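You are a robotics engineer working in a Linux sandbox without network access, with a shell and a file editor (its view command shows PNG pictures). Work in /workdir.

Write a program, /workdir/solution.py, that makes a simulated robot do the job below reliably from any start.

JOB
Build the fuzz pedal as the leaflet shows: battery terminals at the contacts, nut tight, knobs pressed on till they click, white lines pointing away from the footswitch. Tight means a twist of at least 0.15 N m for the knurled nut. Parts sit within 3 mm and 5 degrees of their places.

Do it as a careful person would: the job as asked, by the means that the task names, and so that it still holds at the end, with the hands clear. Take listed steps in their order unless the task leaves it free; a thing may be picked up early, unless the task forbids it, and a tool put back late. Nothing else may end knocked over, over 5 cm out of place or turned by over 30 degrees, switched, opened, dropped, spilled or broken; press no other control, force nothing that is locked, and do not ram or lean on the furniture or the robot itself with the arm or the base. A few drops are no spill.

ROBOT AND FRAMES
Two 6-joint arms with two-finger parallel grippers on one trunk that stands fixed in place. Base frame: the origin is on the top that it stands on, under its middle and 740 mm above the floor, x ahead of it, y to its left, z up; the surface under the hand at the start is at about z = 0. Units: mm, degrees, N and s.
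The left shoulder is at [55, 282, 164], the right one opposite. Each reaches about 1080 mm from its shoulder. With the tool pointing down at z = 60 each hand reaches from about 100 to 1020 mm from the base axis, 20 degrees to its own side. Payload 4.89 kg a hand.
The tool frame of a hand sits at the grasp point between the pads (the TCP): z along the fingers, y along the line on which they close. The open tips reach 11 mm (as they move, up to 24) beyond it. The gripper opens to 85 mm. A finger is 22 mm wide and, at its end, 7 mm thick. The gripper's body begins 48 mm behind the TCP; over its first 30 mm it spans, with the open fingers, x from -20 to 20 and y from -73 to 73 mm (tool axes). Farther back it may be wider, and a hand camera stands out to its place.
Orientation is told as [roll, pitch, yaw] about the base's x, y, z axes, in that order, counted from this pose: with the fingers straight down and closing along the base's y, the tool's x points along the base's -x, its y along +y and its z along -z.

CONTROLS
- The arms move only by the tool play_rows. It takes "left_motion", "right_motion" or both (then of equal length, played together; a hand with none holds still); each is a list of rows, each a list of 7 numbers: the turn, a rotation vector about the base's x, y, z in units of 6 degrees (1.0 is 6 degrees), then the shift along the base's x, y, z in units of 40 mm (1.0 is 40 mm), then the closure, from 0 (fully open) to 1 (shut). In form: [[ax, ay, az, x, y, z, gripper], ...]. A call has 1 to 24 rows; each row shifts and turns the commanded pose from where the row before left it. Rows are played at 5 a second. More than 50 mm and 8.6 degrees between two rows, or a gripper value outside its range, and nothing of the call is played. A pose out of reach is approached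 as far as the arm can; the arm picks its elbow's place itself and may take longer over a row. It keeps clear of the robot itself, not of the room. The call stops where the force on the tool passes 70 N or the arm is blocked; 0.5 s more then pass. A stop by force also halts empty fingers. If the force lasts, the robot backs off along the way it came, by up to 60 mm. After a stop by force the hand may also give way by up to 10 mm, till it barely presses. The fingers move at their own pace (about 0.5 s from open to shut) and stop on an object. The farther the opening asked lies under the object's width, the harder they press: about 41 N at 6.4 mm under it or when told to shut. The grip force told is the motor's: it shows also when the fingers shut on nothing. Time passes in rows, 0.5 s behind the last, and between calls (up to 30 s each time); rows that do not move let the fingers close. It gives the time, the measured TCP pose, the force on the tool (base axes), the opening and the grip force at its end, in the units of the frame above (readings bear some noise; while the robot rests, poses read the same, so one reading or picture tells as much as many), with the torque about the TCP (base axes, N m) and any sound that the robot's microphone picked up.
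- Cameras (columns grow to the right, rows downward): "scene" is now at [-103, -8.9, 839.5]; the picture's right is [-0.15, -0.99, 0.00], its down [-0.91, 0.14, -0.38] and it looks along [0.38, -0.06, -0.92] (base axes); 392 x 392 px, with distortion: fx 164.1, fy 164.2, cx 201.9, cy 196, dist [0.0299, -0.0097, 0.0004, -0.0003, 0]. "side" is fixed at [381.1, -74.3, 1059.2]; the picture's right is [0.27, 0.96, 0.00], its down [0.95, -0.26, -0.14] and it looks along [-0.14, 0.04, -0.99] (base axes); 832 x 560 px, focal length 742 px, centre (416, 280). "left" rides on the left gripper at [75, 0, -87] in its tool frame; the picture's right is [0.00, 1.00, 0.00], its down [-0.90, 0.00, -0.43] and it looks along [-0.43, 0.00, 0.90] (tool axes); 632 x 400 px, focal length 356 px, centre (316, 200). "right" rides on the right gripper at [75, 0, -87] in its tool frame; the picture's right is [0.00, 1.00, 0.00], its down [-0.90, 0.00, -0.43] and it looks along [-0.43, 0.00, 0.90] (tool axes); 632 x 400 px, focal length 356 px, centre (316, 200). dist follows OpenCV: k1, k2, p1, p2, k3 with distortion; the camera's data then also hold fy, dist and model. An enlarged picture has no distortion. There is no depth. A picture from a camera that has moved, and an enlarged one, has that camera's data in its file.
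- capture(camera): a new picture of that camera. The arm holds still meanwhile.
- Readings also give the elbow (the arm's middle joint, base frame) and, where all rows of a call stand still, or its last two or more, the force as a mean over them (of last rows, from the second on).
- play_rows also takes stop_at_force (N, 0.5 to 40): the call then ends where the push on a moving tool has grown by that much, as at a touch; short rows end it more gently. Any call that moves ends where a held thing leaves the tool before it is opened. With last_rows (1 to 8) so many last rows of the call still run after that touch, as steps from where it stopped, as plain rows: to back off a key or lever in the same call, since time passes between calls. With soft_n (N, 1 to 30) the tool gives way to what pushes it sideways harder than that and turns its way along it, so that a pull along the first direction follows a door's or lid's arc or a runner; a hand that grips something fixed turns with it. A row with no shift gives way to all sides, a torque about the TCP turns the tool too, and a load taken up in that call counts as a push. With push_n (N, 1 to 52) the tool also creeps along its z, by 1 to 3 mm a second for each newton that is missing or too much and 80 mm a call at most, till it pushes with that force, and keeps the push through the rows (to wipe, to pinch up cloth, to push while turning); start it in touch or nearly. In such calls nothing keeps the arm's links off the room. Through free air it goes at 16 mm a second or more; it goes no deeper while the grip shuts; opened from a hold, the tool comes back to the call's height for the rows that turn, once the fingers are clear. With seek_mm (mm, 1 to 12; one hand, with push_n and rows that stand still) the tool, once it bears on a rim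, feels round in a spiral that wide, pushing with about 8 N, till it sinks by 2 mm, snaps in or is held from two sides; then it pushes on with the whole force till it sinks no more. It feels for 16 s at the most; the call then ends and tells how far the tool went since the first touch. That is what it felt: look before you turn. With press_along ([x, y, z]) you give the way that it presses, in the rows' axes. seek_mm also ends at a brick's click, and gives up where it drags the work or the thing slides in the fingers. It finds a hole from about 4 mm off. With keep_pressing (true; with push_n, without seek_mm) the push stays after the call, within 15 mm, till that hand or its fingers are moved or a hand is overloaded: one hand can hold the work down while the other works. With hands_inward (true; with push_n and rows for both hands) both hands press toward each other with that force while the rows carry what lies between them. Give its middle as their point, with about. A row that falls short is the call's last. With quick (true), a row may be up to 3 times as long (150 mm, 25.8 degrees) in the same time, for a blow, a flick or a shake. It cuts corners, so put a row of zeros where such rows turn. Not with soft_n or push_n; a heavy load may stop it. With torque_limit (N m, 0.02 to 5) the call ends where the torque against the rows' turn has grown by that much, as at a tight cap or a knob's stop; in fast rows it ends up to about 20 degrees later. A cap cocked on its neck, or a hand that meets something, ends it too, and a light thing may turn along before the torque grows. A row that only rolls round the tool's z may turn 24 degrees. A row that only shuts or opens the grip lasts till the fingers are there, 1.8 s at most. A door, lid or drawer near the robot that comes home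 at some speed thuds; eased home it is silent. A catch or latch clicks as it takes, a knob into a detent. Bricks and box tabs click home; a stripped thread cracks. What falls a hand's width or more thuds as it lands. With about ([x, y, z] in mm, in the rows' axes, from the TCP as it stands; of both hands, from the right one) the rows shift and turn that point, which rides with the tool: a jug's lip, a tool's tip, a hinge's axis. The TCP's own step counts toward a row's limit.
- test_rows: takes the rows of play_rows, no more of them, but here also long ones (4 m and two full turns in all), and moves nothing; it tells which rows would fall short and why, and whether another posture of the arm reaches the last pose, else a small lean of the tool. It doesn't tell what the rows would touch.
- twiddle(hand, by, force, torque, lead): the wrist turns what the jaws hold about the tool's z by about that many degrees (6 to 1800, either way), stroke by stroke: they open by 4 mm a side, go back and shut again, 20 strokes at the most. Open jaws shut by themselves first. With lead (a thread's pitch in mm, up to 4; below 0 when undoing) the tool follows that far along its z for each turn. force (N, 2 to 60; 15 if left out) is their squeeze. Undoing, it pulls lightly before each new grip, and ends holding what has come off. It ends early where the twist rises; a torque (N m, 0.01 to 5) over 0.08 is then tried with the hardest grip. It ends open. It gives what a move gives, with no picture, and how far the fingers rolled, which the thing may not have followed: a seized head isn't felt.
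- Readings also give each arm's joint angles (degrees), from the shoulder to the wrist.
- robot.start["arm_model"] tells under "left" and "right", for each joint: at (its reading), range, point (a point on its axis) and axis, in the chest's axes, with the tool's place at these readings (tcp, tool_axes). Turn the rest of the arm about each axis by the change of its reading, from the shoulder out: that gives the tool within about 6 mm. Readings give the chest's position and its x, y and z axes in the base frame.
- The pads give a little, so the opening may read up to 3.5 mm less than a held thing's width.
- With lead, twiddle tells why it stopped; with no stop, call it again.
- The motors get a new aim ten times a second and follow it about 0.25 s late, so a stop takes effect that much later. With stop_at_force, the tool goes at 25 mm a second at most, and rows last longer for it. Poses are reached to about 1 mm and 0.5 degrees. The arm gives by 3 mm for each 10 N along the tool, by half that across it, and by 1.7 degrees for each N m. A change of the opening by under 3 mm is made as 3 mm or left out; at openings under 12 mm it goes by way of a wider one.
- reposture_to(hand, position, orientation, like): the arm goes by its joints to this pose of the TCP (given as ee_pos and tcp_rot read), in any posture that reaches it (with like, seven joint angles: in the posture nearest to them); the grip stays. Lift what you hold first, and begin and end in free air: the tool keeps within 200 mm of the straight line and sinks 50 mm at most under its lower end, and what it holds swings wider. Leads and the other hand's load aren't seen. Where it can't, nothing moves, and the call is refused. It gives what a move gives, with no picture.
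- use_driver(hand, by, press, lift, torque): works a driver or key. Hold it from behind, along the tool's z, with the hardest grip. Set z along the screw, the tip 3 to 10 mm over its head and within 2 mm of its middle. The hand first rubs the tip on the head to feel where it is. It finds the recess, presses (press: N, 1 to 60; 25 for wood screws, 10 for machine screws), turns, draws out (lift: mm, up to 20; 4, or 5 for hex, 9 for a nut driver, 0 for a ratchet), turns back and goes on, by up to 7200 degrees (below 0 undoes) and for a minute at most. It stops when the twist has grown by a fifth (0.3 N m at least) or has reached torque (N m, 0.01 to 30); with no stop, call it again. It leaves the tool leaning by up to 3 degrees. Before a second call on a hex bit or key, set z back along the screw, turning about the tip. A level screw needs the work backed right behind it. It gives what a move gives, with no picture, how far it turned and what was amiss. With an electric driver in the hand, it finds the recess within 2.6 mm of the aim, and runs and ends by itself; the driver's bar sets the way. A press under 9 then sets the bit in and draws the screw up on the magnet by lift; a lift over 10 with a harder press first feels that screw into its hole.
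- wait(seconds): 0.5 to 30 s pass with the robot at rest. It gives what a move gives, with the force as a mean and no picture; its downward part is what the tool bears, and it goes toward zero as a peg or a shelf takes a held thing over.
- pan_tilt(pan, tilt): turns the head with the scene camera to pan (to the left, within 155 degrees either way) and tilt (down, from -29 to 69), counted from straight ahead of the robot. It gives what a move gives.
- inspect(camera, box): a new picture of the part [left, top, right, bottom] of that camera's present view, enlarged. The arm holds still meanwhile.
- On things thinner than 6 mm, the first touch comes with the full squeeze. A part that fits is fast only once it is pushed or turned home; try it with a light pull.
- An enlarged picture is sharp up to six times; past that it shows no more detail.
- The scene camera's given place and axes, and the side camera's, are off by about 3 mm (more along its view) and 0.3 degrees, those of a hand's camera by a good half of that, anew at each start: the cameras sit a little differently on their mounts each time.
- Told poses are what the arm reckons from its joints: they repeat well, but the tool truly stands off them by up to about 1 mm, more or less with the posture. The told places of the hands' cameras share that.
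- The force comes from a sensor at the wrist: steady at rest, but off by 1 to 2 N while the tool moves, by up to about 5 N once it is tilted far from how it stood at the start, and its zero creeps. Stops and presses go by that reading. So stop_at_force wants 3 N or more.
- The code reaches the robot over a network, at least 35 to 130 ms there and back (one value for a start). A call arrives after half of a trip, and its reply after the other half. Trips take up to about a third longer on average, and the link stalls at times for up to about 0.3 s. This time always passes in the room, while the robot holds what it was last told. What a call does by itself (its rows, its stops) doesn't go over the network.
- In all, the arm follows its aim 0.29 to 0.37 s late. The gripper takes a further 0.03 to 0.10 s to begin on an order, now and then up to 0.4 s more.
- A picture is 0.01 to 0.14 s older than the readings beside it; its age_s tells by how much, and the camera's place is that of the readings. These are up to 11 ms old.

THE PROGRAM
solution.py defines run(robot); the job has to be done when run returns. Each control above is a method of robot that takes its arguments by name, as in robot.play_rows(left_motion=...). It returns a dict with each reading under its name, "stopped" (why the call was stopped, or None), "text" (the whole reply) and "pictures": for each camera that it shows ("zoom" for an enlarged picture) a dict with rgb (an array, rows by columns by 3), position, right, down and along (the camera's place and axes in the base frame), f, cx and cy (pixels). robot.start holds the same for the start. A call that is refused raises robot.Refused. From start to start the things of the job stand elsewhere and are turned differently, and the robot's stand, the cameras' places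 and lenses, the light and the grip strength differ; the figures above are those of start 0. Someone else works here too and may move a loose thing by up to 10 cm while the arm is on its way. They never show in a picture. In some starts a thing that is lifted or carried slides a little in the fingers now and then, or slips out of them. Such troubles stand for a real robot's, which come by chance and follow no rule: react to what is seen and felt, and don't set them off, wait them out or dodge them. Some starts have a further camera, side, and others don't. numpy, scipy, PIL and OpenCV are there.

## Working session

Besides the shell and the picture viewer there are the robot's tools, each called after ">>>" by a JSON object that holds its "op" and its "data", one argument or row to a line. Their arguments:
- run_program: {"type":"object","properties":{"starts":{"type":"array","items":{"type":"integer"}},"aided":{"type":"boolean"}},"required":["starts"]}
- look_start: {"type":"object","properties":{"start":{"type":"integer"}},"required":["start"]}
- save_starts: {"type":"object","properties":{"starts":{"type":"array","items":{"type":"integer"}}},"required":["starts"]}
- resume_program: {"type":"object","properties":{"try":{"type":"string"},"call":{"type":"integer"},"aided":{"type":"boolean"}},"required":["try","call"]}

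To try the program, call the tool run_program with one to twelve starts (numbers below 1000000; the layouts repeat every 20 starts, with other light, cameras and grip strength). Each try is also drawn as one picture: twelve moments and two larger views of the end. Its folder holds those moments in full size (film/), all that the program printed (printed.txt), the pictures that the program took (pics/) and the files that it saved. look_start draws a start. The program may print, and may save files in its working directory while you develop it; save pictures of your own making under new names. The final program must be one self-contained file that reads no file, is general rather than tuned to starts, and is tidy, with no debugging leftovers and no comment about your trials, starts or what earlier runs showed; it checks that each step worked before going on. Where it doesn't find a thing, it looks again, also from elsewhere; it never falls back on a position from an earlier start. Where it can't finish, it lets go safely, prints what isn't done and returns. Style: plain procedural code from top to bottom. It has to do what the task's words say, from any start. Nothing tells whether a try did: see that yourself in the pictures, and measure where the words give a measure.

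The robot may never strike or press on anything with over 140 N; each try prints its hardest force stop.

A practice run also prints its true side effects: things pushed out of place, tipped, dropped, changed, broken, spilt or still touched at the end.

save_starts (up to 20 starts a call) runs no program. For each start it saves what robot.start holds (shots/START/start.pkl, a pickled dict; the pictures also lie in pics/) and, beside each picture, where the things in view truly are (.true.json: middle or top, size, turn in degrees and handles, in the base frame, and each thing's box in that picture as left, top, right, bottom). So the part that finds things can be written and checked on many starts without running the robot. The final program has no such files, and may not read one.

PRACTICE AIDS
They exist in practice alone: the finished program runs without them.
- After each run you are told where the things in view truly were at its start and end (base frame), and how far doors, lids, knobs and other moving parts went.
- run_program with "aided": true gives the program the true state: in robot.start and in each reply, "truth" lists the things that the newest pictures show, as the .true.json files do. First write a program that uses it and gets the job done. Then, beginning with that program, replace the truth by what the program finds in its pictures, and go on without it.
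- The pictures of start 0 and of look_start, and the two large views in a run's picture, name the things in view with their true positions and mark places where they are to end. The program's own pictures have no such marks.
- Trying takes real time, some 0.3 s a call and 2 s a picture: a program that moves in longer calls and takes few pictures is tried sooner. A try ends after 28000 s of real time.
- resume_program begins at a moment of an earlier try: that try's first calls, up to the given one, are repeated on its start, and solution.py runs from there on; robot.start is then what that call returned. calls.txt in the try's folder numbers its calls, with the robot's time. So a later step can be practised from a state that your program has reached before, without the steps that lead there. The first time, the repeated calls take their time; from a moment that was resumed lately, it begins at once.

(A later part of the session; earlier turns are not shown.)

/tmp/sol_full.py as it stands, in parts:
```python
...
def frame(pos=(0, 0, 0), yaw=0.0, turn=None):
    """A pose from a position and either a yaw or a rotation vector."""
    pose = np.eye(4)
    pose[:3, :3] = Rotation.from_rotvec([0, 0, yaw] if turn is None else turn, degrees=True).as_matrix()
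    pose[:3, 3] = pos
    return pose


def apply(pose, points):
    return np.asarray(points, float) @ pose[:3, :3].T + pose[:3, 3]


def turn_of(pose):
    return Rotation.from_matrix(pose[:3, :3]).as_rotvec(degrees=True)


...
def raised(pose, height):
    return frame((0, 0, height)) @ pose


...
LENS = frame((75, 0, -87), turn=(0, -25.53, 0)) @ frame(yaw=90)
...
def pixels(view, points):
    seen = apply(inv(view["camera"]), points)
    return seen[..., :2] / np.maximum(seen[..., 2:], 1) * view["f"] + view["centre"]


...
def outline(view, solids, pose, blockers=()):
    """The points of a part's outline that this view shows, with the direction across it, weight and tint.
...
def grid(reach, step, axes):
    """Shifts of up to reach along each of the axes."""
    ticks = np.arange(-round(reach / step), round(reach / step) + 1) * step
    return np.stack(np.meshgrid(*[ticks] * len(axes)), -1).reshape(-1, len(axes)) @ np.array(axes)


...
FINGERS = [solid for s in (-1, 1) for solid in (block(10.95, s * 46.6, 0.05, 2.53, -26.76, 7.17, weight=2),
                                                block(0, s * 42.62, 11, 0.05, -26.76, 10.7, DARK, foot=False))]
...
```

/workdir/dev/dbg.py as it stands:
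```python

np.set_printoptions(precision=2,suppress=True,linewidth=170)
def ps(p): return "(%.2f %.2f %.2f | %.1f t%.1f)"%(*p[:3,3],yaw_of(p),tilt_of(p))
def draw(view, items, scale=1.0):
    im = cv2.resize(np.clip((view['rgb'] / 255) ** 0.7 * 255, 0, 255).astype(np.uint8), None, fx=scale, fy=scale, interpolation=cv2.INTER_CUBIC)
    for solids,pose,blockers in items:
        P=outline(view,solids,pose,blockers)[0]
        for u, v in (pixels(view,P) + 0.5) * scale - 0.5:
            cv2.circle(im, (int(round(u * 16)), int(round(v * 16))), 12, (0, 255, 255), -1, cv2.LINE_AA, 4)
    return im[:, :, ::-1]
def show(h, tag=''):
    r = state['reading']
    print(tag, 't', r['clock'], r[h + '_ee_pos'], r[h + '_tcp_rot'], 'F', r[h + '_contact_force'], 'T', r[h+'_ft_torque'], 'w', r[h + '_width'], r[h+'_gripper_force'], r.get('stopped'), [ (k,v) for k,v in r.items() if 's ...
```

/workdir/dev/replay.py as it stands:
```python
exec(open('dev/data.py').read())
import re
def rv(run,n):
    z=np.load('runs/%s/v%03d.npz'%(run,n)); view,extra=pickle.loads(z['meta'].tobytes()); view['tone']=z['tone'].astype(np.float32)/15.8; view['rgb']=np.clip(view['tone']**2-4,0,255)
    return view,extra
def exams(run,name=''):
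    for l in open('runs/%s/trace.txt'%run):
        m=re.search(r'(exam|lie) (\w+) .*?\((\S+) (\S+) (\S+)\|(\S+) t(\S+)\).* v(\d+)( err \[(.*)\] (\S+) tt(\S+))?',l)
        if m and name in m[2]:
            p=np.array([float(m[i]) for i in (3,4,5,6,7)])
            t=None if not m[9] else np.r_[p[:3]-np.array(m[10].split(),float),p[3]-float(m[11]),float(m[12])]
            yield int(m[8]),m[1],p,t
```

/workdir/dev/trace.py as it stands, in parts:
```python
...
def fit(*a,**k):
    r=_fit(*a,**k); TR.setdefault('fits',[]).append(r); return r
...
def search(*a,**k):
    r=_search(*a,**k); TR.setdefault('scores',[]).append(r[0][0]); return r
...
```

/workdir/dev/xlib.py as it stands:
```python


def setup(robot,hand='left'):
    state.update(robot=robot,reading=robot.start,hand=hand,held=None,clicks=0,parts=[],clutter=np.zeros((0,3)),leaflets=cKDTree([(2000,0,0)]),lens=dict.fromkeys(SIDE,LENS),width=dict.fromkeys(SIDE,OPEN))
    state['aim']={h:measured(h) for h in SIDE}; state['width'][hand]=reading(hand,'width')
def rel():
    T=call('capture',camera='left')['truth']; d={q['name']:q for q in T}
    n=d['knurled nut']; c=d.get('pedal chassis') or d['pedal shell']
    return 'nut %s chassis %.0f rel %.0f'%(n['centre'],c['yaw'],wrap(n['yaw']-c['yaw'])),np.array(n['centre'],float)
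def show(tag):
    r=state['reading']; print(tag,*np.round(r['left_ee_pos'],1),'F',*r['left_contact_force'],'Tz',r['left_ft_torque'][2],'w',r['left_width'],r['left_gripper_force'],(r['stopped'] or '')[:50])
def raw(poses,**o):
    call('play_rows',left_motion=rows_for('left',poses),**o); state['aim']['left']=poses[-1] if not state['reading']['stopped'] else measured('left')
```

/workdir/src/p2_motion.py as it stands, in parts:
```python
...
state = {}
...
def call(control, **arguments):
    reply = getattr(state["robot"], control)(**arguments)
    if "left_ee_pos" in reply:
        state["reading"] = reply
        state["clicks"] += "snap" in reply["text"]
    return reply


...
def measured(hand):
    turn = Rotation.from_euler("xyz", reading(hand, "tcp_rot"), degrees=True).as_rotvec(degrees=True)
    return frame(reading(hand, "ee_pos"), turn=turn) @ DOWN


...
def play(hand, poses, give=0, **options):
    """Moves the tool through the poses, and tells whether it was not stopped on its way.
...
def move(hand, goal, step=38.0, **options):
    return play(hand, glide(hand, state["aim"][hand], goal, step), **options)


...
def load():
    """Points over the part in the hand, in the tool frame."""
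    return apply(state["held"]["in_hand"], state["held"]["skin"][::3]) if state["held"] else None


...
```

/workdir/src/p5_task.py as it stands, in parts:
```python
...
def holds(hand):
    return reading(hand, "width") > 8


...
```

View /tmp/m.png

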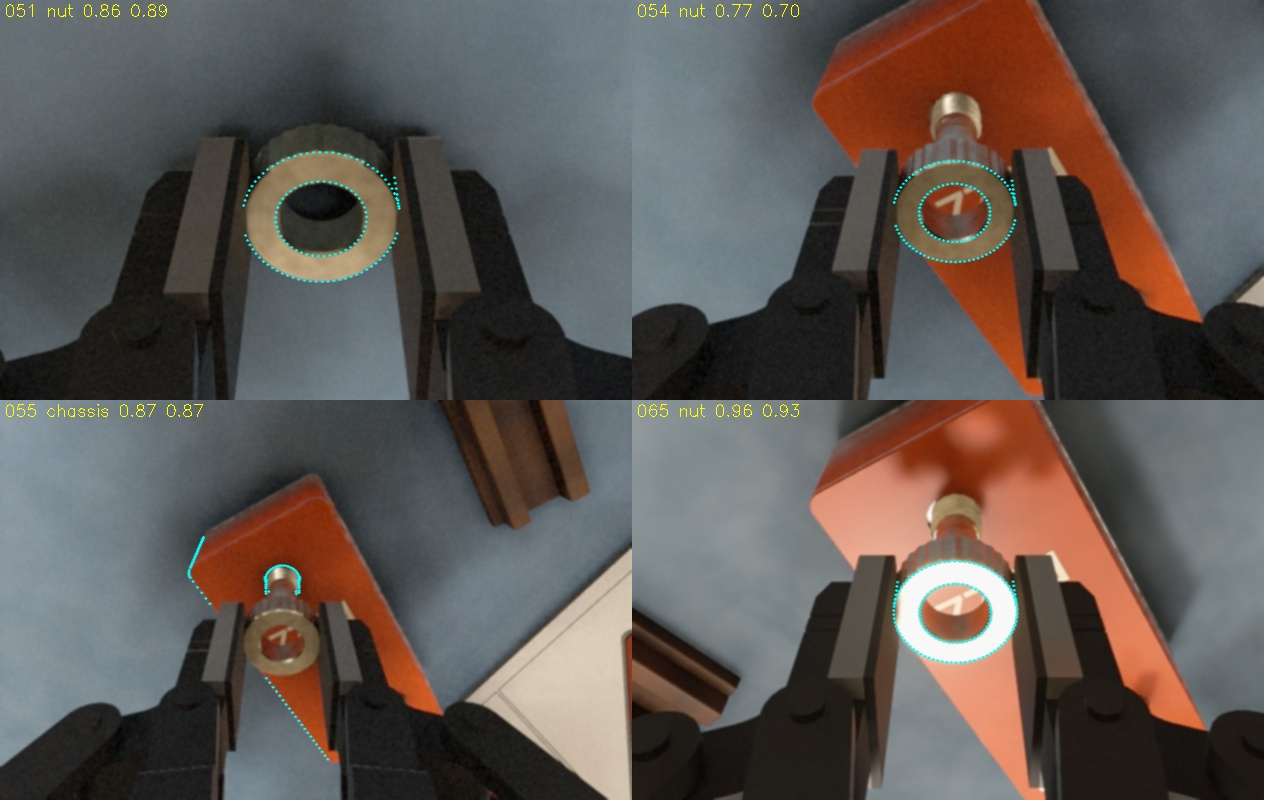

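```bash
cd /workdir && cat > /tmp/a.py <<'E'
exec(open('dev/replay.py').read())
np.set_printoptions(precision=2,suppress=True,linewidth=170)
for run in ['028_start%d'%s for s in range(43,49)]+['024_start41']:
    print('==',run); groups={}
    lens0=None
    for n,kind,p,t in exams(run):
        if kind!='exam' or t is None: continue
        view,ex=rv(run,n)
        name=ex[1]['name']; tool=view['tool']; 
        lens=inv(tool)@view['camera']
        key=tuple((lens[:3,3]).round(2))
        e=tool[:3,:3].T@(p[:3]-t[:3])
        if norm(e)>4: continue
        rel=apply(inv(tool),p[:3])
        groups.setdefault((key,tuple(turn_of(lens@inv(LENS)).round(2))),{}).setdefault((name,int(round(rel[2]/20)*20)),[]).append(np.r_[e,rel])
    for k,g in groups.items():
        print(' lens',np.array(k[0]),np.array(k[1]))
        for kk,v in sorted(g.items(),key=lambda a:a[0][1]):
            if kk[0] in('nut','knob','chassis'): print('   ',kk,len(v),np.mean(v,0)[:3],np.mean(v,0)[3:].round())
E
python3 /tmp/a.py
```

```text
== 028_start43
 lens [ 74.7    0.17 -88.35] [ 0.11  0.02 -0.12]
    ('chassis', 60) 1 [-0.12 -0.43 -0.  ] [-20.   0.  52.]
    ('chassis', 80) 1 [-0.69 -0.14  0.  ] [38. -0. 77.]
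    ('chassis', 100) 1 [-0.84  0.14  0.01] [  1.  -0. 100.]
    ('chassis', 140) 7 [-0.49 -0.02  0.  ] [ 18.  28. 135.]
 lens [ 76.67   0.4  -86.96] [-0.02  0.01 -0.07]
    ('nut', 20) 7 [-0.3  -0.03 -0.14] [ 1.  0. 26.]
    ('knob', 20) 4 [-0.59 -0.07 -0.08] [ 0. -0. 30.]
    ('knob', 40) 8 [-0.39 -0.07 -0.04] [-0. -0. 30.]
    ('nut', 80) 1 [ 0.12  0.38 -0.9 ] [ 58. -19.  90.]
    ('nut', 100) 2 [-0.56  0.03  0.45] [18.  5. 97.]
    ('chassis', 100) 10 [-0.4  -0.03  0.  ] [-2. -2. 94.]
    ('knob', 100) 9 [-0.49 -0.03  0.16] [ 4.  4. 95.]
    ('chassis', 140) 17 [-0.28 -0.08  0.  ] [ 13.   2. 135.]
== 028_start44
 lens [ 75.19   1.22 -87.97] [-0.09  0.01  0.13]
    ('nut', 20) 7 [-0.19  0.33  0.11] [ 1.  1. 25.]
    ('knob', 40) 12 [-0.11  0.51 -0.04] [ 1.  0. 31.]
    ('chassis', 60) 1 [-0.49  0.5  -0.  ] [-22.   1.  53.]
    ('chassis', 80) 1 [-1.07  1.19  0.  ] [-37.   1.  77.]
    ('chassis', 100) 12 [-0.93  0.05  0.08] [ 1.  4. 95.]
    ('nut', 100) 3 [-0.39  0.05  0.47] [22.  7. 95.]
    ('knob', 100) 9 [-0.69  0.13  0.22] [-10.  -3.  96.]
    ('chassis', 140) 24 [-0.94  0.01  0.07] [ 10.   2. 135.]
== 028_start45
 lens [ 74.44   0.13 -86.93] [-0.08  0.03  0.06]
    ('nut', 20) 4 [-0.28  0.14  0.25] [ 1. -0. 25.]
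    ('knob', 40) 4 [-0.38 -0.02 -0.05] [-0.  0. 31.]
    ('chassis', 60) 1 [-0.27 -0.57  0.  ] [20.  1. 54.]
    ('chassis', 80) 1 [ 0.23 -0.63 -0.  ] [39. -1. 76.]
    ('chassis', 100) 7 [ 0.03 -0.27  0.  ] [-21.   1.  95.]
    ('nut', 100) 3 [-0.44  0.19  0.33] [ 12. -17.  95.]
    ('knob', 100) 3 [ 0.08  0.09 -0.57] [22. -3. 95.]
    ('chassis', 140) 16 [-0.19 -0.17  0.  ] [ 16.   7. 135.]
 lens [ 75.18   0.1  -85.47] [-0.   -0.   -0.01]
    ('knob', 20) 4 [ 0.54 -0.53 -0.12] [ 1. -0. 30.]
    ('knob', 40) 4 [-0.17  0.03 -0.05] [ 0. -0. 32.]
    ('knob', 100) 6 [-0.14 -0.06  0.03] [ 16. -12.  96.]
    ('chassis', 100) 2 [ 0.18 -0.49  0.  ] [-22.  16.  95.]
    ('chassis', 140) 6 [-0.09 -0.1   0.  ] [  8.   0. 135.]
== 028_start46
 lens [ 75.23  -0.25 -84.86] [-0.11  0.06  0.06]
    ('nut', 20) 52 [ 1.65 -0.23  0.13] [ 1. -0. 26.]
    ('chassis', 60) 1 [-0.67 -0.01 -0.01] [18. -1. 56.]
    ('chassis', 80) 2 [-0.79 -0.3   0.02] [38.  1. 76.]
    ('chassis', 100) 31 [0.39 0.1  0.07] [-31.  18.  95.]
    ('nut', 100) 6 [ 0.83 -0.34  0.5 ] [-1.  0. 96.]
    ('chassis', 140) 18 [-0.19 -0.1   0.04] [ 21.  -7. 135.]
== 028_start47
 lens [ 75.2   -0.76 -84.9 ] [ 0.01  0.03 -0.03]
    ('nut', 20) 13 [ 1.08 -0.01  0.02] [ 1.  0. 25.]
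    ('knob', 40) 18 [ 0.61  0.2  -0.07] [ 0. -0. 31.]
    ('chassis', 60) 2 [-0.52 -0.46 -0.02] [18. -0. 57.]
    ('chassis', 80) 1 [-0.14  0.25  0.  ] [ -2. -24.  78.]
    ('chassis', 100) 22 [-0.18  0.14  0.1 ] [-11.  -5.  95.]
    ('nut', 100) 4 [0.22 0.07 0.7 ] [ 14. -15.  95.]
    ('knob', 100) 7 [-0.    0.37  0.59] [ 2. 11. 97.]
    ('chassis', 140) 25 [-0.34  0.18  0.07] [ 11.  -8. 135.]
== 028_start48
 lens [ 74.22  -0.96 -83.81] [ 0.    0.   -0.02]
    ('chassis', 60) 1 [-1.1 -0.6 -0. ] [-20.  -1.  53.]
    ('chassis', 80) 1 [-0.73 -0.22 -0.  ] [  3. -24.  77.]
    ('chassis', 140) 4 [-1.1  -0.17 -0.  ] [ 11. -10. 135.]
== 024_start41
 lens [ 77.12   0.26 -88.39] [0.04 0.01 0.01]
    ('nut', 20) 6 [2.06 0.68 0.19] [ 0.  1. 25.]
    ('knob', 20) 5 [ 1.7   0.71 -0.08] [ 1.  1. 30.]
    ('knob', 40) 12 [1.77 0.76 0.03] [ 0.  1. 31.]
    ('chassis', 60) 1 [ 0.61  0.53 -0.  ] [20.  2. 55.]
    ('chassis', 80) 1 [ 0.97  0.16 -0.01] [39.  0. 77.]
    ('chassis', 100) 9 [1.11 0.5  0.08] [ 7.  9. 95.]
    ('nut', 100) 3 [1.43 1.17 0.28] [ 39. -12.  94.]
    ('knob', 100) 9 [1.5  0.58 0.25] [-11.   5.  95.]
    ('chassis', 140) 26 [1.17 0.6  0.07] [ 15.  -1. 135.]
```

```bash
cd /workdir && ls runs/028_start46/pics | head -8; ls runs/028_start46 | grep -v '^v[0-9]'; cat runs/028_start46/pics/$(ls runs/028_start46/pics | grep zoom | grep json | head -1); head -12 runs/028_start46/calls.txt | cut -c1-200
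```

```text
000_left.json
000_left.png
000_right.json
000_right.png
000_scene.json
000_scene.png
000_side.json
000_side.png
calls.txt
film
film.png
pics
printed.txt
solution.py
trace.txt
{"position": [274.1, 189.8, 428.6], "right": [-0.0007, 1.0, 0.0], "down": [0.9032, 0.0006, 0.4293], "along": [0.4293, 0.0003, -0.9032], "f": 1278.0, "cx": 973.1, "cy": -74.7, "age_s": 0.025}1 1.1 s play_rows
2 2.0 s play_rows
3 2.8 s play_rows
4 3.1 s test_rows
5 7.7 s play_rows
6 8.6 s play_rows
7 8.7 s test_rows
8 10.3 s play_rows
9 10.6 s inspect
10 10.6 s inspect
11 10.9 s test_rows
12 11.7 s play_rows
```

```bash
cd /workdir && ls runs/028_start46/pics | head -8;  ls runs/028_start46/pics | wc -l; ls runs/028_start46/pics | tr '\n' ' ' | cut -c1-600; cat dev/off.py
```

```text
000_left.json
000_left.png
000_right.json
000_right.png
000_scene.json
000_scene.png
000_side.json
000_side.png
386
000_left.json 000_left.png 000_right.json 000_right.png 000_scene.json 000_scene.png 000_side.json 000_side.png 010_zoom.json 010_zoom.png 011_zoom.json 011_zoom.png 014_left.json 014_left.png 015_zoom.json 015_zoom.png 016_zoom.json 016_zoom.png 018_zoom.json 018_zoom.png 019_zoom.json 019_zoom.png 022_left.json 022_left.png 023_zoom.json 023_zoom.png 024_zoom.json 024_zoom.png 025_zoom.json 025_zoom.png 026_zoom.json 026_zoom.png 030_left.json 030_left.png 031_zoom.json 031_zoom.png 032_zoom.json 032_zoom.png 033_zoom.json 033_zoom.png 036_left.json 036_left.png 039_left.json 039_left.png 04
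import pickle,sys,glob,json
for f in sorted(glob.glob('src/p[1-3]*.py'))+['dev/dbg.py']: exec(open(f).read())
```

```bash
cd /workdir && cat dev/dbg.py | head -40; cat > /tmp/c.py <<'E'
exec(open('dev/data.py').read())
np.set_printoptions(precision=2,suppress=True,linewidth=170)
def calviews(run):
    fs=sorted(glob.glob('runs/%s/pics/*_zoom.json'%run))[:2]; out=[]
    for f in fs:
        p=json.load(open(f)); rgb=np.array(Image.open(f[:-5]+'.png').convert('RGB'))
        out.append(dict(tool=np.eye(4),camera=LENS.copy(),own=[],f=p['f'],centre=np.array([p['cx'],p['cy']])-.5,size=np.array([632,400]),rgb=rgb,tone=cv2.GaussianBlur(np.sqrt(rgb.astype(np.float32)+4),(0,0),1.0),told=p))
    return out
if __name__=='__main__':
  rows=[]
  for run in sys.argv[1:]:
    views=calviews(run)
    found=search(views,FINGERS,[np.eye(4)],grid(8,1,np.eye(3)),1)[0][1]
    found,share=fit(views,FINGERS,found,(3,3,3,.3,.3,.3),reaches=(1,.7,.5,.4,.3))
    print(run,(inv(found)@LENS)[:3,3],share)
    ims=[]
    for v in views:
        im=np.clip((v['rgb']/255.)**.5*255,0,255).astype(np.uint8).copy()
        for u,w in pixels(v,outline(v,FINGERS,found)[0]): cv2.circle(im,(int(u*16),int(w*16)),16,(0,255,255),-1,cv2.LINE_AA,4)
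        ims.append(im)
    rows.append(np.hstack(ims))
  cv2.imwrite('/tmp/m.png',np.vstack(rows)[:,:,::-1])
E
python3 /tmp/c.py 028_start46 028_start47 028_start44
```

```text
np.set_printoptions(precision=2,suppress=True,linewidth=170)
def ps(p): return "(%.2f %.2f %.2f | %.1f t%.1f)"%(*p[:3,3],yaw_of(p),tilt_of(p))
def draw(view, items, scale=1.0):
    im = cv2.resize(np.clip((view['rgb'] / 255) ** 0.7 * 255, 0, 255).astype(np.uint8), None, fx=scale, fy=scale, interpolation=cv2.INTER_CUBIC)
    for solids,pose,blockers in items:
        P=outline(view,solids,pose,blockers)[0]
        for u, v in (pixels(view,P) + 0.5) * scale - 0.5:
            cv2.circle(im, (int(round(u * 16)), int(round(v * 16))), 12, (0, 255, 255), -1, cv2.LINE_AA, 4)
    return im[:, :, ::-1]
def show(h, tag=''):
    r = state['reading']
    print(tag, 't', r['clock'], r[h + '_ee_pos'], r[h + '_tcp_rot'], 'F', r[h + '_contact_force'], 'T', r[h+'_ft_torque'], 'w', r[h + '_width'], r[h+'_gripper_force'], r.get('stopped'), [ (k,v) for k,v in r.items() if 'sound' in k])
028_start46 [ 75.23  -0.24 -84.79] 0.8583005910766297
028_start47 [ 75.2   -0.76 -84.93] 0.7740801388964705
028_start44 [ 75.19   1.23 -87.98] 0.8108282240231832
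```

View /tmp/m.png

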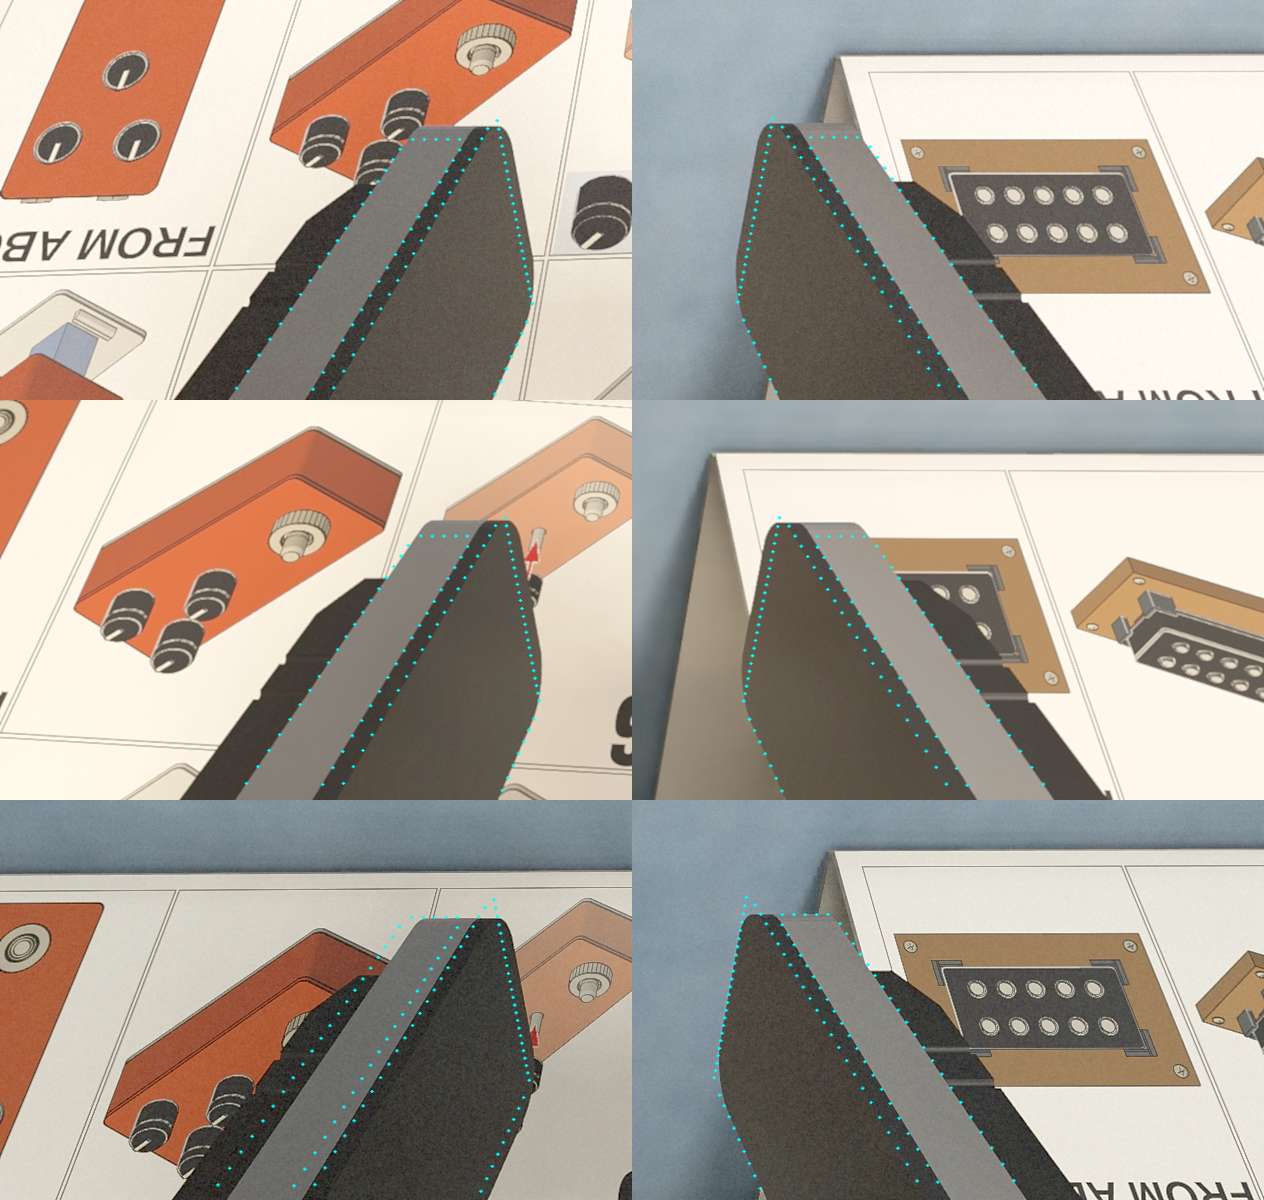

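```bash
cd /workdir && cat > /tmp/a.py <<'E'
exec(open('dev/replay.py').read())
np.set_printoptions(precision=2,suppress=True,linewidth=170)
state['parts']=[]
for run in ['028_start%d'%s for s in range(43,49)]+['024_start41','024_start40','024_start42']:
    print('==',run); groups={}
    for n,kind,p,t in exams(run):
        if kind!='exam': continue
        view,ex=rv(run,n)
        part=ex[1]; name=part['name']; tool=view['tool']
        if abs(p[2])>0.3 or p[4]>1: continue
        lens=inv(tool)@view['camera']; key=tuple((lens[:3,3]).round(2))
        top=max(s['mid'][2]+s['half'][2] for s in part['solids'])
        kind=name+str(len(part['solids']))*(name=='chassis')
        g=groups.setdefault(key,{}).setdefault((kind,int(round(tool[2,3]/20)*20)),[])
        if len(g)>=3: continue
        pose,share=fit([view],part['solids'],frame(p[:3],p[3]),(5,5,5,.02,.02,8),(),(1.4,1,.7,.7,.5,.5))
        g.append(pose[2,3])
    for k,g in groups.items():
        print(' lens',np.array(k))
        print('   ',' | '.join('%s@%d %s'%(*kk,np.round(v,1)) for kk,v in sorted(g.items())))
E
python3 /tmp/a.py
```

```text
== 028_start43
 lens [ 74.7    0.17 -88.35]
    battery@20 [-0.4 -0.4] | battery@100 [-0.4] | board@40 [-0.2 -0.1 -0.1] | board@100 [0.1 0.1] | chassis14@140 [-0.1] | chassis18@60 [0.1] | chassis18@140 [-0.8] | chassis22@80 [-0.3] | chassis22@140 [-0.4 -0.1 -0.3] | chassis37@100 [-1.1] | chassis37@140 [-0.8 -0.9] | shell@40 [-0.8 -0.9] | shell@100 [-0.7]
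 lens [ 76.67   0.4  -86.96]
    chassis14@100 [-1.3 -0.4 -1.2] | chassis14@140 [0.8 0.5] | chassis16@100 [0.6 0.4 0.3] | chassis16@140 [0.5 0.8 0.4] | chassis18@100 [0.2] | chassis18@140 [0.3 0.5 0.5] | chassis20@100 [0.] | chassis20@140 [0.3 0.  0.2] | chassis22@140 [0.3 0.4] | knob@20 [0.  0.2] | knob@40 [ 0.1  0.2 -0. ] | knob@100 [-0.7 -1.1 -1. ] | nut@20 [-0.4 -0.4] | nut@100 [0.3]
== 028_start44
 lens [ 75.19   1.22 -87.97]
    battery@20 [-0.9 -1.7 -1.6] | battery@100 [-1.8 -2.2] | chassis14@100 [-1.4 -1.5 -1.6] | chassis14@140 [-1.7 -1.4 -1.2] | chassis16@100 [-1.  -0.8 -1.3] | chassis16@140 [-1.  -0.5 -0.6] | chassis18@60 [-1.3] | chassis18@100 [-1.4] | chassis18@140 [-1.8 -1.1 -1.1] | chassis20@100 [-1.5] | chassis20@140 [-1.  -1.1 -1.2] | chassis22@80 [-0.9] | chassis22@140 [-1.8 -2.  -1. ] | chassis37@100 [-2.4] | chassis37@140 [-1.2 -1.3] | knob@40 [-1.6 -1.6 -1.7] | knob@100 [-2.5 -2.1 -1.7] | nut@20 [-0.8 -0.7] | nut@100 [-1.5] | shell@40 [-1.4 -1.4] | shell@100 [-1.7]
== 028_start45
 lens [ 74.44   0.13 -86.93]
    battery@20 [0.1 0.5] | battery@100 [0.1] | chassis14@100 [0.7] | chassis14@140 [0.3 0.5] | chassis16@100 [-0.7 -1.5 -1.1] | chassis16@140 [1.1 0.9 1.2] | chassis18@60 [0.4] | chassis18@140 [ 0.6 -0.   0.1] | chassis22@80 [-0.1] | chassis22@140 [0.  0.6] | chassis37@100 [-0.6] | chassis37@140 [-0.1 -0.3] | knob@40 [0.2 0.2] | knob@100 [-0.4] | nut@20 [ 0.4 -0.1] | nut@100 [0.7] | shell@40 [0.4 0.4] | shell@100 [-0.2]
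 lens [ 75.18   0.1  -85.47]
    chassis18@100 [0.8] | chassis18@140 [-0.3] | chassis20@100 [-0.8] | chassis20@140 [-1.1 -0.9 -1.1] | chassis22@140 [-1.  -1.3] | knob@20 [-1.7 -1.4] | knob@40 [-1.2 -1.4] | knob@100 [-2.7 -3. ]
== 028_start46
 lens [ 75.23  -0.25 -84.86]
    battery@20 [-2.  -2.1] | battery@100 [-2.4] | chassis14@100 [-0.3 -0.3 -0.5] | chassis14@140 [-1.7 -1.1 -1.6] | chassis18@60 [-2.5] | chassis18@140 [-2.] | chassis22@80 [-2.1 -1.6] | chassis22@140 [-2.  -2.  -1.8] | chassis37@100 [-3.1] | chassis37@140 [-1.8 -2.3] | nut@20 [-2.1 -2.4 -2.2] | nut@100 [0.3 0.1 0.4] | shell@40 [ 0.1 -0. ] | shell@100 [-2.1]
== 028_start47
 lens [ 75.2   -0.76 -84.9 ]
    battery@20 [-1.2 -1.9] | battery@100 [-1.8] | chassis14@100 [-1.6 -1.7 -1.4] | chassis14@140 [-1.2 -0.2 -1.1] | chassis16@100 [-1.7 -1.7 -2. ] | chassis16@140 [-0.7 -1.4 -1.4] | chassis18@60 [-1.9 -2. ] | chassis18@100 [-1.7 -1.8 -2. ] | chassis18@140 [-1.7 -1.6 -1.2] | chassis20@140 [-1.4 -1.4] | chassis22@80 [-1.7] | chassis22@140 [-1.5 -1.7] | chassis37@100 [-2.6] | chassis37@140 [-1.5 -2.5] | knob@40 [-2.6 -2.2 -2.5] | knob@100 [-2.9 -4.  -3.6] | nut@20 [-1.9 -2.2 -2.2] | nut@100 [1.5 0.5] | shell@40 [0.2 0.2] | shell@100 [-1.5]
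== 028_start48
 lens [ 74.22  -0.96 -83.81]
    battery@20 [ 0.2 -1.1 -0.9] | battery@100 [-0.8 -0.8] | board@40 [-0.5 -0.4] | board@100 [-0.1] | chassis18@60 [-0.5] | chassis18@140 [-0.5] | chassis22@80 [-0.5] | chassis22@140 [-0.6 -0.2] | chassis37@140 [-1.1]
== 024_start41
 lens [ 77.12   0.26 -88.39]
    battery@20 [-2.  -2.1] | battery@100 [-1.9] | chassis14@100 [-1.4 -0. ] | chassis14@140 [-1.9 -1.4 -1.4] | chassis16@100 [-1. -1.] | chassis16@140 [-1.9 -1.4 -1.6] | chassis18@60 [-1.9] | chassis18@100 [-1.6 -1.2 -1.1] | chassis18@140 [-2.3 -0.6 -1.3] | chassis20@100 [-0.9] | chassis20@140 [ 0.3 -0.5 -0.9] | chassis22@80 [-1.6] | chassis22@140 [-2.  -1.9 -1.2] | chassis37@100 [-2.2] | chassis37@140 [-1.4 -1.2] | knob@20 [-1.3 -1.2] | knob@40 [-1.3 -1.4 -1.7] | knob@100 [-1.8 -1.8 -1.6] | nut@20 [-1.4 -1.8] | nut@100 [-0.4] | shell@40 [0.4 0.4] | shell@100 [-1.8]
== 024_start40
 lens [ 73.47   0.11 -83.2 ]
    battery@20 [0.1 0.3] | battery@100 [0.4] | chassis14@100 [0.6] | chassis14@140 [0.4 0.7] | chassis16@100 [0.6] | chassis16@140 [0.6 0.9 0.8] | chassis18@60 [0.8] | chassis18@100 [0.5] | chassis18@140 [0.1 0.8 0.8] | chassis20@140 [0.7 0.7] | chassis22@80 [-0.2] | chassis22@140 [0.7 0.5] | chassis37@100 [-0.7] | chassis37@120 [-0.7 -0.7] | chassis37@140 [ 0.5  0.7 -0.1] | knob@20 [0.1 0.3] | knob@40 [0.  0.3 1.1] | knob@100 [-0.9 -1.4 -0.8] | nut@20 [-0.  -0.2] | nut@100 [1.9] | shell@40 [0.2 0.3] | shell@100 [0.3]
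== 024_start42
 lens [ 77.    -2.46 -88.45]
    battery@20 [-1.5 -1.4] | battery@100 [-1.9] | chassis14@140 [-1.  -1.  -1.2] | chassis18@60 [-1.6] | chassis18@140 [-1.7] | chassis22@80 [-0.9] | chassis22@140 [-0.9 -0.7] | chassis37@100 [-2.3] | chassis37@140 [-0.9 -0.9] | nut@20 [-1.4 -1.6 -1.7] | nut@100 [1.4 1.5 1.7] | shell@40 [-1.3 -1.3] | shell@100 [-1.2]
```

```bash
cd /workdir && python3 /tmp/c.py 028_start43 028_start45 024_start40
```

```text
028_start43 [ 74.7    0.17 -88.35] 0.8707713266157836
028_start45 [ 75.18   0.09 -85.46] 0.6825039237216636
024_start40 [ 73.47   0.12 -83.2 ] 0.9613153127872426
```

View /tmp/m.png

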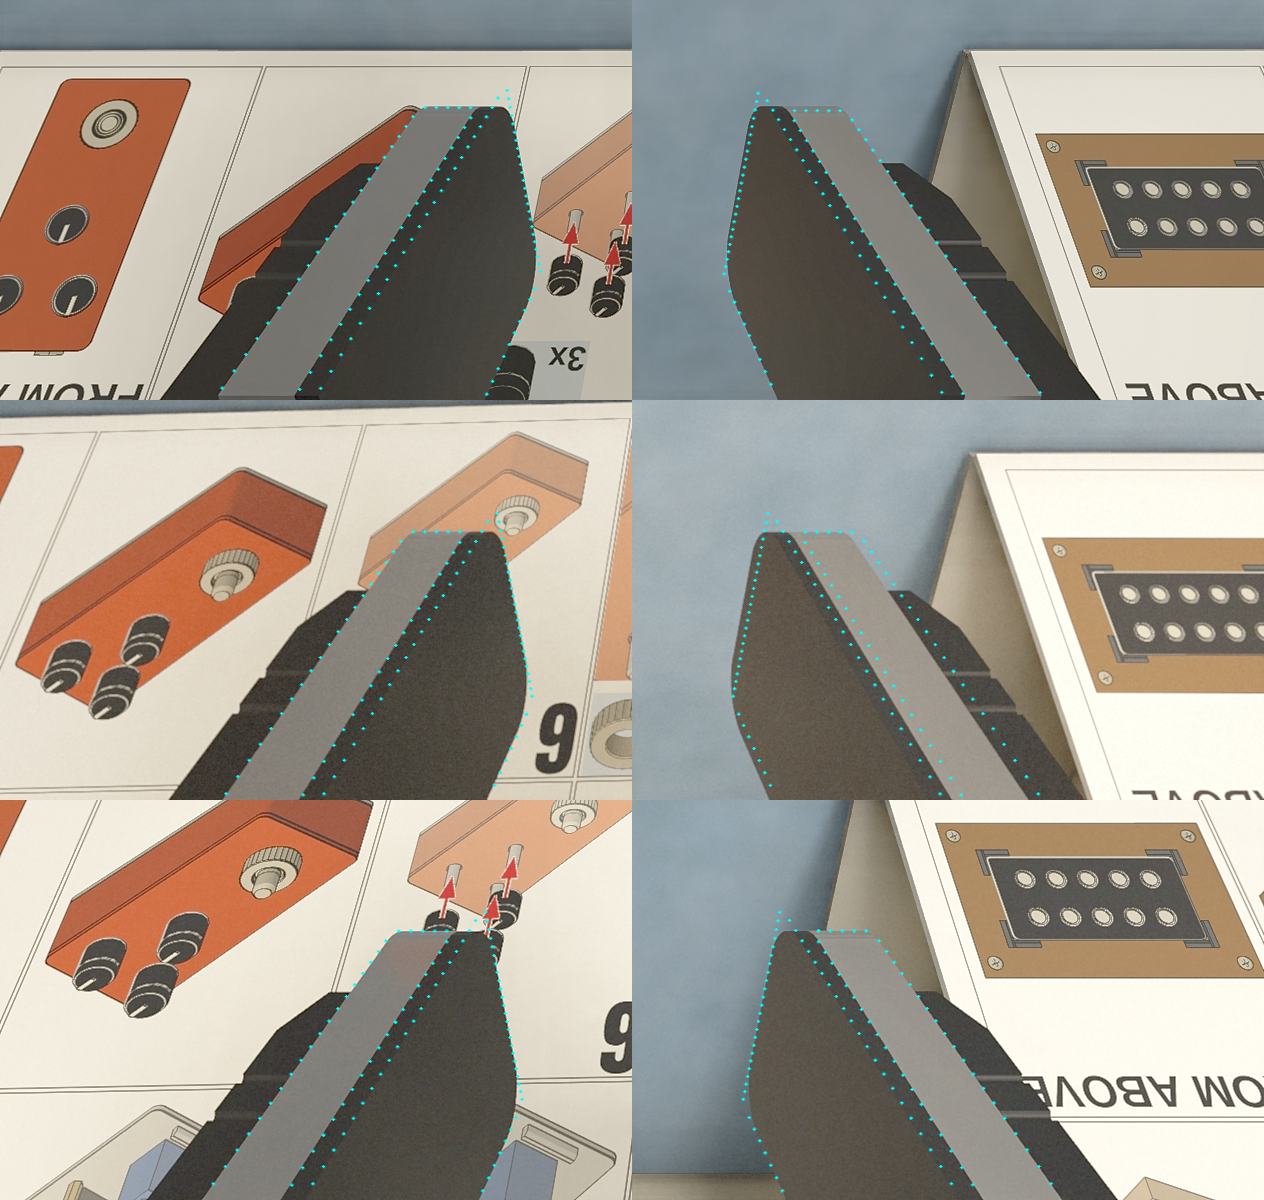

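```bash
cd /workdir && cat > /tmp/a.py <<'E'
exec(open('dev/replay.py').read())
ims=[]
for run,n in (('028_start45',68),('028_start45',63),('028_start43',62),('028_start46',55),('028_start46',52),('028_start44',73)):
    view,ex=rv(run,n)
    pedal=[p for p in ex[-1] if p['name']=='chassis'][0]
    c=pixels(view,apply(pedal['pose'],(0,-38,48))); d=apply(inv(view['camera']),apply(pedal['pose'],(0,-38,48)))[2]; r=int(16*view['f']/d)
    M=np.array([[210/r,0,210-c[0]*210/r],[0,210/r,210-c[1]*210/r]])
    im=cv2.warpAffine(np.clip((view['rgb']/255)**.7*255,0,255).astype(np.uint8),M,(420,420),flags=cv2.INTER_CUBIC)
    ims.append(im)
cv2.imwrite('/tmp/m.png',np.vstack([np.hstack(ims[:3]),np.hstack(ims[3:])])[:,:,::-1])
E
python3 /tmp/a.py
```

```text
(no output)
```

View /tmp/m.png

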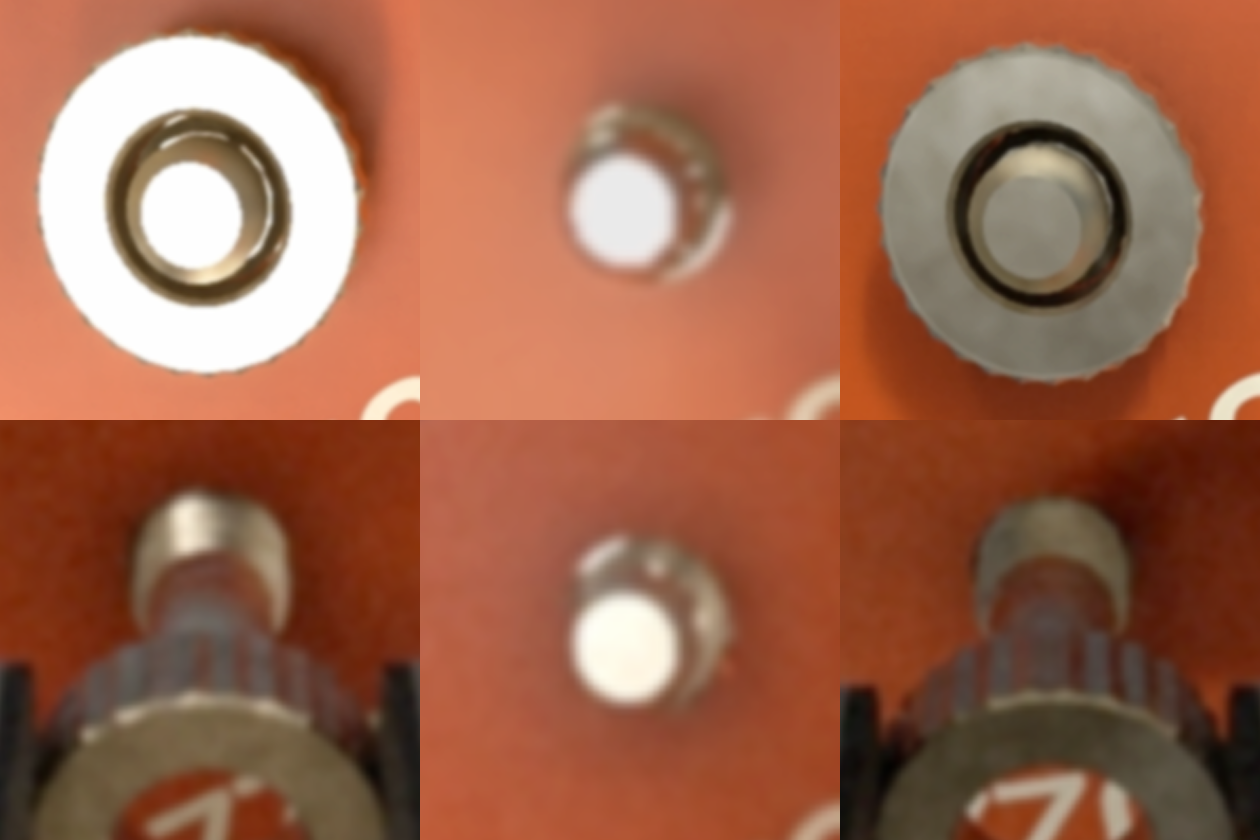

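```bash
cd /workdir
cat > dev/x3.py <<'E'
def run(robot):
    setup(robot); state['width']['left']=0
    top=measured('left'); show('start')
    for name,opts,miss in (('push',dict(push_n=8),(0,0)),('soft',dict(push_n=8,soft_n=1),(0,0)),('seek',dict(push_n=8,seek_mm=3),(0,0)),('softrows',dict(soft_n=1),(0,0)),('soft+',dict(push_n=8,soft_n=1),(0.5,-0.7)),('seek+',dict(push_n=8,seek_mm=3),(0.5,-0.7))):
        a=frame((*miss,0))@top
        move('left',a)
        move('left',raised(a,-28),1.5,stop_at_force=4,give=10); show(name+' touch')
        try:
            if name=='softrows': move('left',raised(state['aim']['left'],-7),0.7,give=10,**opts)
            else: play('left',[state['aim']['left']]*10,give=10,**opts)
            show(name); print(state['reading']['text'][:300].replace('\n',' | '))
        except robot.Refused as e: print(e)
        print(rel()[0],[q['centre'] for q in call('capture',camera='left')['truth'] if 'shell' in q['name']])
        state['aim']['left']=measured('left')
        move('left',raised(measured('left'),top[2,3]-measured('left')[2,3]),4,give=10); show('up')
        if not holds('left'): break
E
cat build.sh; cat dev/xlib.py dev/x3.py > /tmp/x.py; ./build.sh /tmp/x.py
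```

```text
#!/bin/bash
cd /workdir; cat src/p[1-9]*.py "$@" > solution.py; python3 -m py_compile solution.py && wc -l solution.py
1335 solution.py
```

>>> {"op": "resume_program", "data": {
  "try": "runs/028_start46",
  "call": 161,
  "aided": true
}}

```text
start 46: the program ran to its end; ended at 238 s after 36 calls; force stops 0; side effects: pedal nut is still touched; picture: runs/029_start46/film.png
truly, at the start (base frame, mm): pedal chassis middle [362.0, -55.0, 29.0], turned -116.0 degrees; block battery middle [167.0, 99.0, 9.0], turned -157.0 degrees; circuit board middle [358.0, 91.0, 26.0], turned 157.0 degrees; pedal shell middle [168.0, -145.0, 16.0], turned -53.0 degrees; knurled nut middle [381.0, 182.0, 5.0], turned 10.0 degrees; pointer knob middle [363.0, -313.0, 8.0], turned 92.0 degrees; pointer knob middle [360.0, -186.0, 8.0], turned 75.0 degrees; pointer knob middle [441.0, -209.0, 8.0], turned -166.0 degrees; pedal leaflet middle [554.0, 64.0, 133.0], turned -88.0 degrees; board rest middle [373.0, 56.0, 8.0], turned -114.0 degrees; pickup cover middle [378.0, 420.0, 10.0], turned -87.0 degrees; steel pole middle [293.0, 360.0, 17.0], turned -90.0 degrees; steel pole middle [293.0, 390.0, 17.0], turned -90.0 degrees; steel pole middle [253.0, 360.0, 17.0], turned -90.0 degrees; steel pole middle [293.0, 420.0, 17.0], turned -90.0 degrees
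truly, at the end (base frame, mm): pedal chassis middle [368.0, -36.0, 46.0], turned -85.0 degrees; block battery middle [390.0, -35.0, 32.0], turned -85.0 degrees; circuit board middle [389.0, -35.0, 56.0], turned -85.0 degrees; pedal shell middle [368.0, -37.0, 39.0], turned -85.0 degrees; knurled nut middle [331.0, -40.0, 66.0], turned -100.0 degrees; pointer knob middle [363.0, -313.0, 8.0], turned 92.0 degrees; pointer knob middle [360.0, -186.0, 8.0], turned 75.0 degrees; pointer knob middle [441.0, -209.0, 8.0], turned -166.0 degrees; board rest middle [372.0, 56.0, 8.0], turned -114.0 degrees; pedal leaflet middle [554.0, 64.0, 133.0], turned -88.0 degrees; steel pole middle [293.0, 360.0, 17.0], turned -90.0 degrees; steel pole middle [253.0, 360.0, 17.0], turned -90.0 degrees; steel pole middle [293.0, 390.0, 17.0], turned -90.0 degrees; steel pole middle [253.0, 390.0, 17.0], turned -90.0 degrees
 0.3 Tz 0.0 w 23.2 39.7 
seek touch 327.7 -38.8 73.9 F -1.1 -0.1 0.7 Tz 0.02 w 23.2 40.0 stopped in row 11 (left hand): the force on the to
seek 328.4 -35.8 68.8 F -8.6 0.5 10.8 Tz 0.02 w 23.2 39.9 
clock: 195.7 | left_ee_pos: [328.4, -35.8, 68.8] | left_tcp_rot: [0.0, 0.5, -54.5] | left_contact_force: [-8.6, 0.5, 10.8] | left_mean force: [-1.3, 0.7, 8.38] | left_ft_torque: [0.1, 0.27, 0.02] | left_width: 23.2 | left_gripper_force: 39.9 | left_joint angles: [44.9, 16.5, 0.0, 115.1, 131.1, 90.1, -9.6] | left_elbo
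nut [329.0, -36.0, 49.0] chassis -95 rel -5 [[366.0, -40.0, 22.0]]
up 330.8 -35.8 84.2 F -0.3 0.0 -3.3 Tz 0.0 w 23.2 39.9 
softrows touch 329.5 -40.2 68.6 F 0.2 0.3 -1.0 Tz 0.04 w 23.2 39.7 stopped in row 14 (left hand): the force on the to
softrows 328.5 -40.5 68.6 F -2.0 1.2 1.5 Tz 0.03 w 23.2 39.6 
clock: 204.5 | left_ee_pos: [328.5, -40.5, 68.6] | left_tcp_rot: [0.2, 0.0, -55.3] | left_contact_force: [-2.0, 1.2, 1.5] | left_ft_torque: [0.01, 0.0, 0.03] | left_width: 23.2 | left_gripper_force: 39.6 | left_joint angles: [45.3, 16.8, 0.0, 114.8, 131.7, 90.2, -10.0] | left_elbow: [141.2, 328.0, 571.0] | right_ee_p
nut [329.0, -41.0, 49.0] chassis -95 rel -6 [[367.0, -45.0, 22.0]]
up 328.9 -40.0 86.9 F 0.0 -0.6 -3.3 Tz 0.0 w 23.2 39.5 
soft+ touch 328.7 -39.8 69.5 F 0.1 0.0 -2.3 Tz 0.01 w 23.2 39.8 stopped in row 14 (left hand): the force on the to
soft+ 330.1 -40.3 68.8 F 0.1 -1.6 4.4 Tz 0.01 w 23.2 39.4 
clock: 213.4 | left_ee_pos: [330.1, -40.3, 68.8] | left_tcp_rot: [0.1, -0.2, -54.8] | left_contact_force: [0.1, -1.6, 4.4] | left_mean force: [-0.23, -0.52, 3.57] | left_ft_torque: [0.04, 0.03, 0.01] | left_width: 23.2 | left_gripper_force: 39.4 | left_joint angles: [45.1, 16.8, 0.0, 114.9, 131.8, 90.1, -9.7] | left_
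nut [330.0, -40.0, 49.0] chassis -95 rel -5 [[368.0, -45.0, 22.0]]
up 329.7 -40.0 84.9 F 0.0 -0.5 -3.0 Tz 0.01 w 23.2 39.8 
seek+ touch 327.5 -39.9 68.9 F 0.4 -0.7 -1.1 Tz 0.01 w 23.2 39.3 stopped in row 14 (left hand): the force on the to
seek+ 330.6 -40.0 68.5 F -1.1 3.4 3.9 Tz 0.04 w 23.2 39.8 
clock: 236.6 | left_ee_pos: [330.6, -40.0, 68.5] | left_tcp_rot: [0.1, 0.4, -55.6] | left_contact_force: [-1.1, 3.4, 3.9] | left_mean force: [-0.8, 0.0, 5.22] | left_ft_torque: [0.03, 0.11, 0.04] | left_width: 23.2 | left_gripper_force: 39.8 | left_joint angles: [45.1, 17.0, 0.0, 114.4, 131.1, 90.2, -10.5] | left_elb
nut [331.0, -40.0, 49.0] chassis -85 rel -16 [[368.0, -38.0, 22.0]]
up 330.4 -40.2 85.3 F 0.1 -0.7 -3.2 Tz -0.01 w 23.2 39.9
```

```bash
cd /workdir && grep -v '^clock' runs/029_start46/printed.txt | head -12 | cut -c1-150
```

```text
start 328.4 -39.7 88.3 F -0.4 0.1 1.1 Tz 0.01 w 23.6 39.8 
push touch 328.0 -39.6 74.5 F 0.1 -0.4 1.0 Tz 0.02 w 23.6 39.8 stopped in row 11 (left hand): the force on the to
push 328.1 -39.6 74.1 F -0.8 0.7 6.3 Tz 0.02 w 23.6 39.9 
nut [329.0, -41.0, 53.0] chassis -115 rel 11 [[363.0, -56.0, 22.0]]
up 328.6 -39.8 85.8 F 0.0 0.1 -0.4 Tz 0.01 w 23.6 39.2 
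soft touch 328.4 -39.5 74.1 F 0.3 -0.3 1.2 Tz 0.01 w 23.6 39.7 stopped in row 11 (left hand): the force on the to
soft 327.5 -38.4 69.9 F 0.0 -1.6 7.8 Tz -0.01 w 23.6 39.4 
nut [329.0, -39.0, 49.0] chassis -115 rel 12 [[363.0, -56.0, 22.0]]
up 327.3 -38.0 86.1 F -0.4 -0.5 0.3 Tz 0.0 w 23.2 39.7 
seek touch 327.7 -38.8 73.9 F -1.1 -0.1 0.7 Tz 0.02 w 23.2 40.0 stopped in row 11 (left hand): the force on the to
seek 328.4 -35.8 68.8 F -8.6 0.5 10.8 Tz 0.02 w 23.2 39.9 
nut [329.0, -36.0, 49.0] chassis -95 rel -5 [[366.0, -40.0, 22.0]]
```

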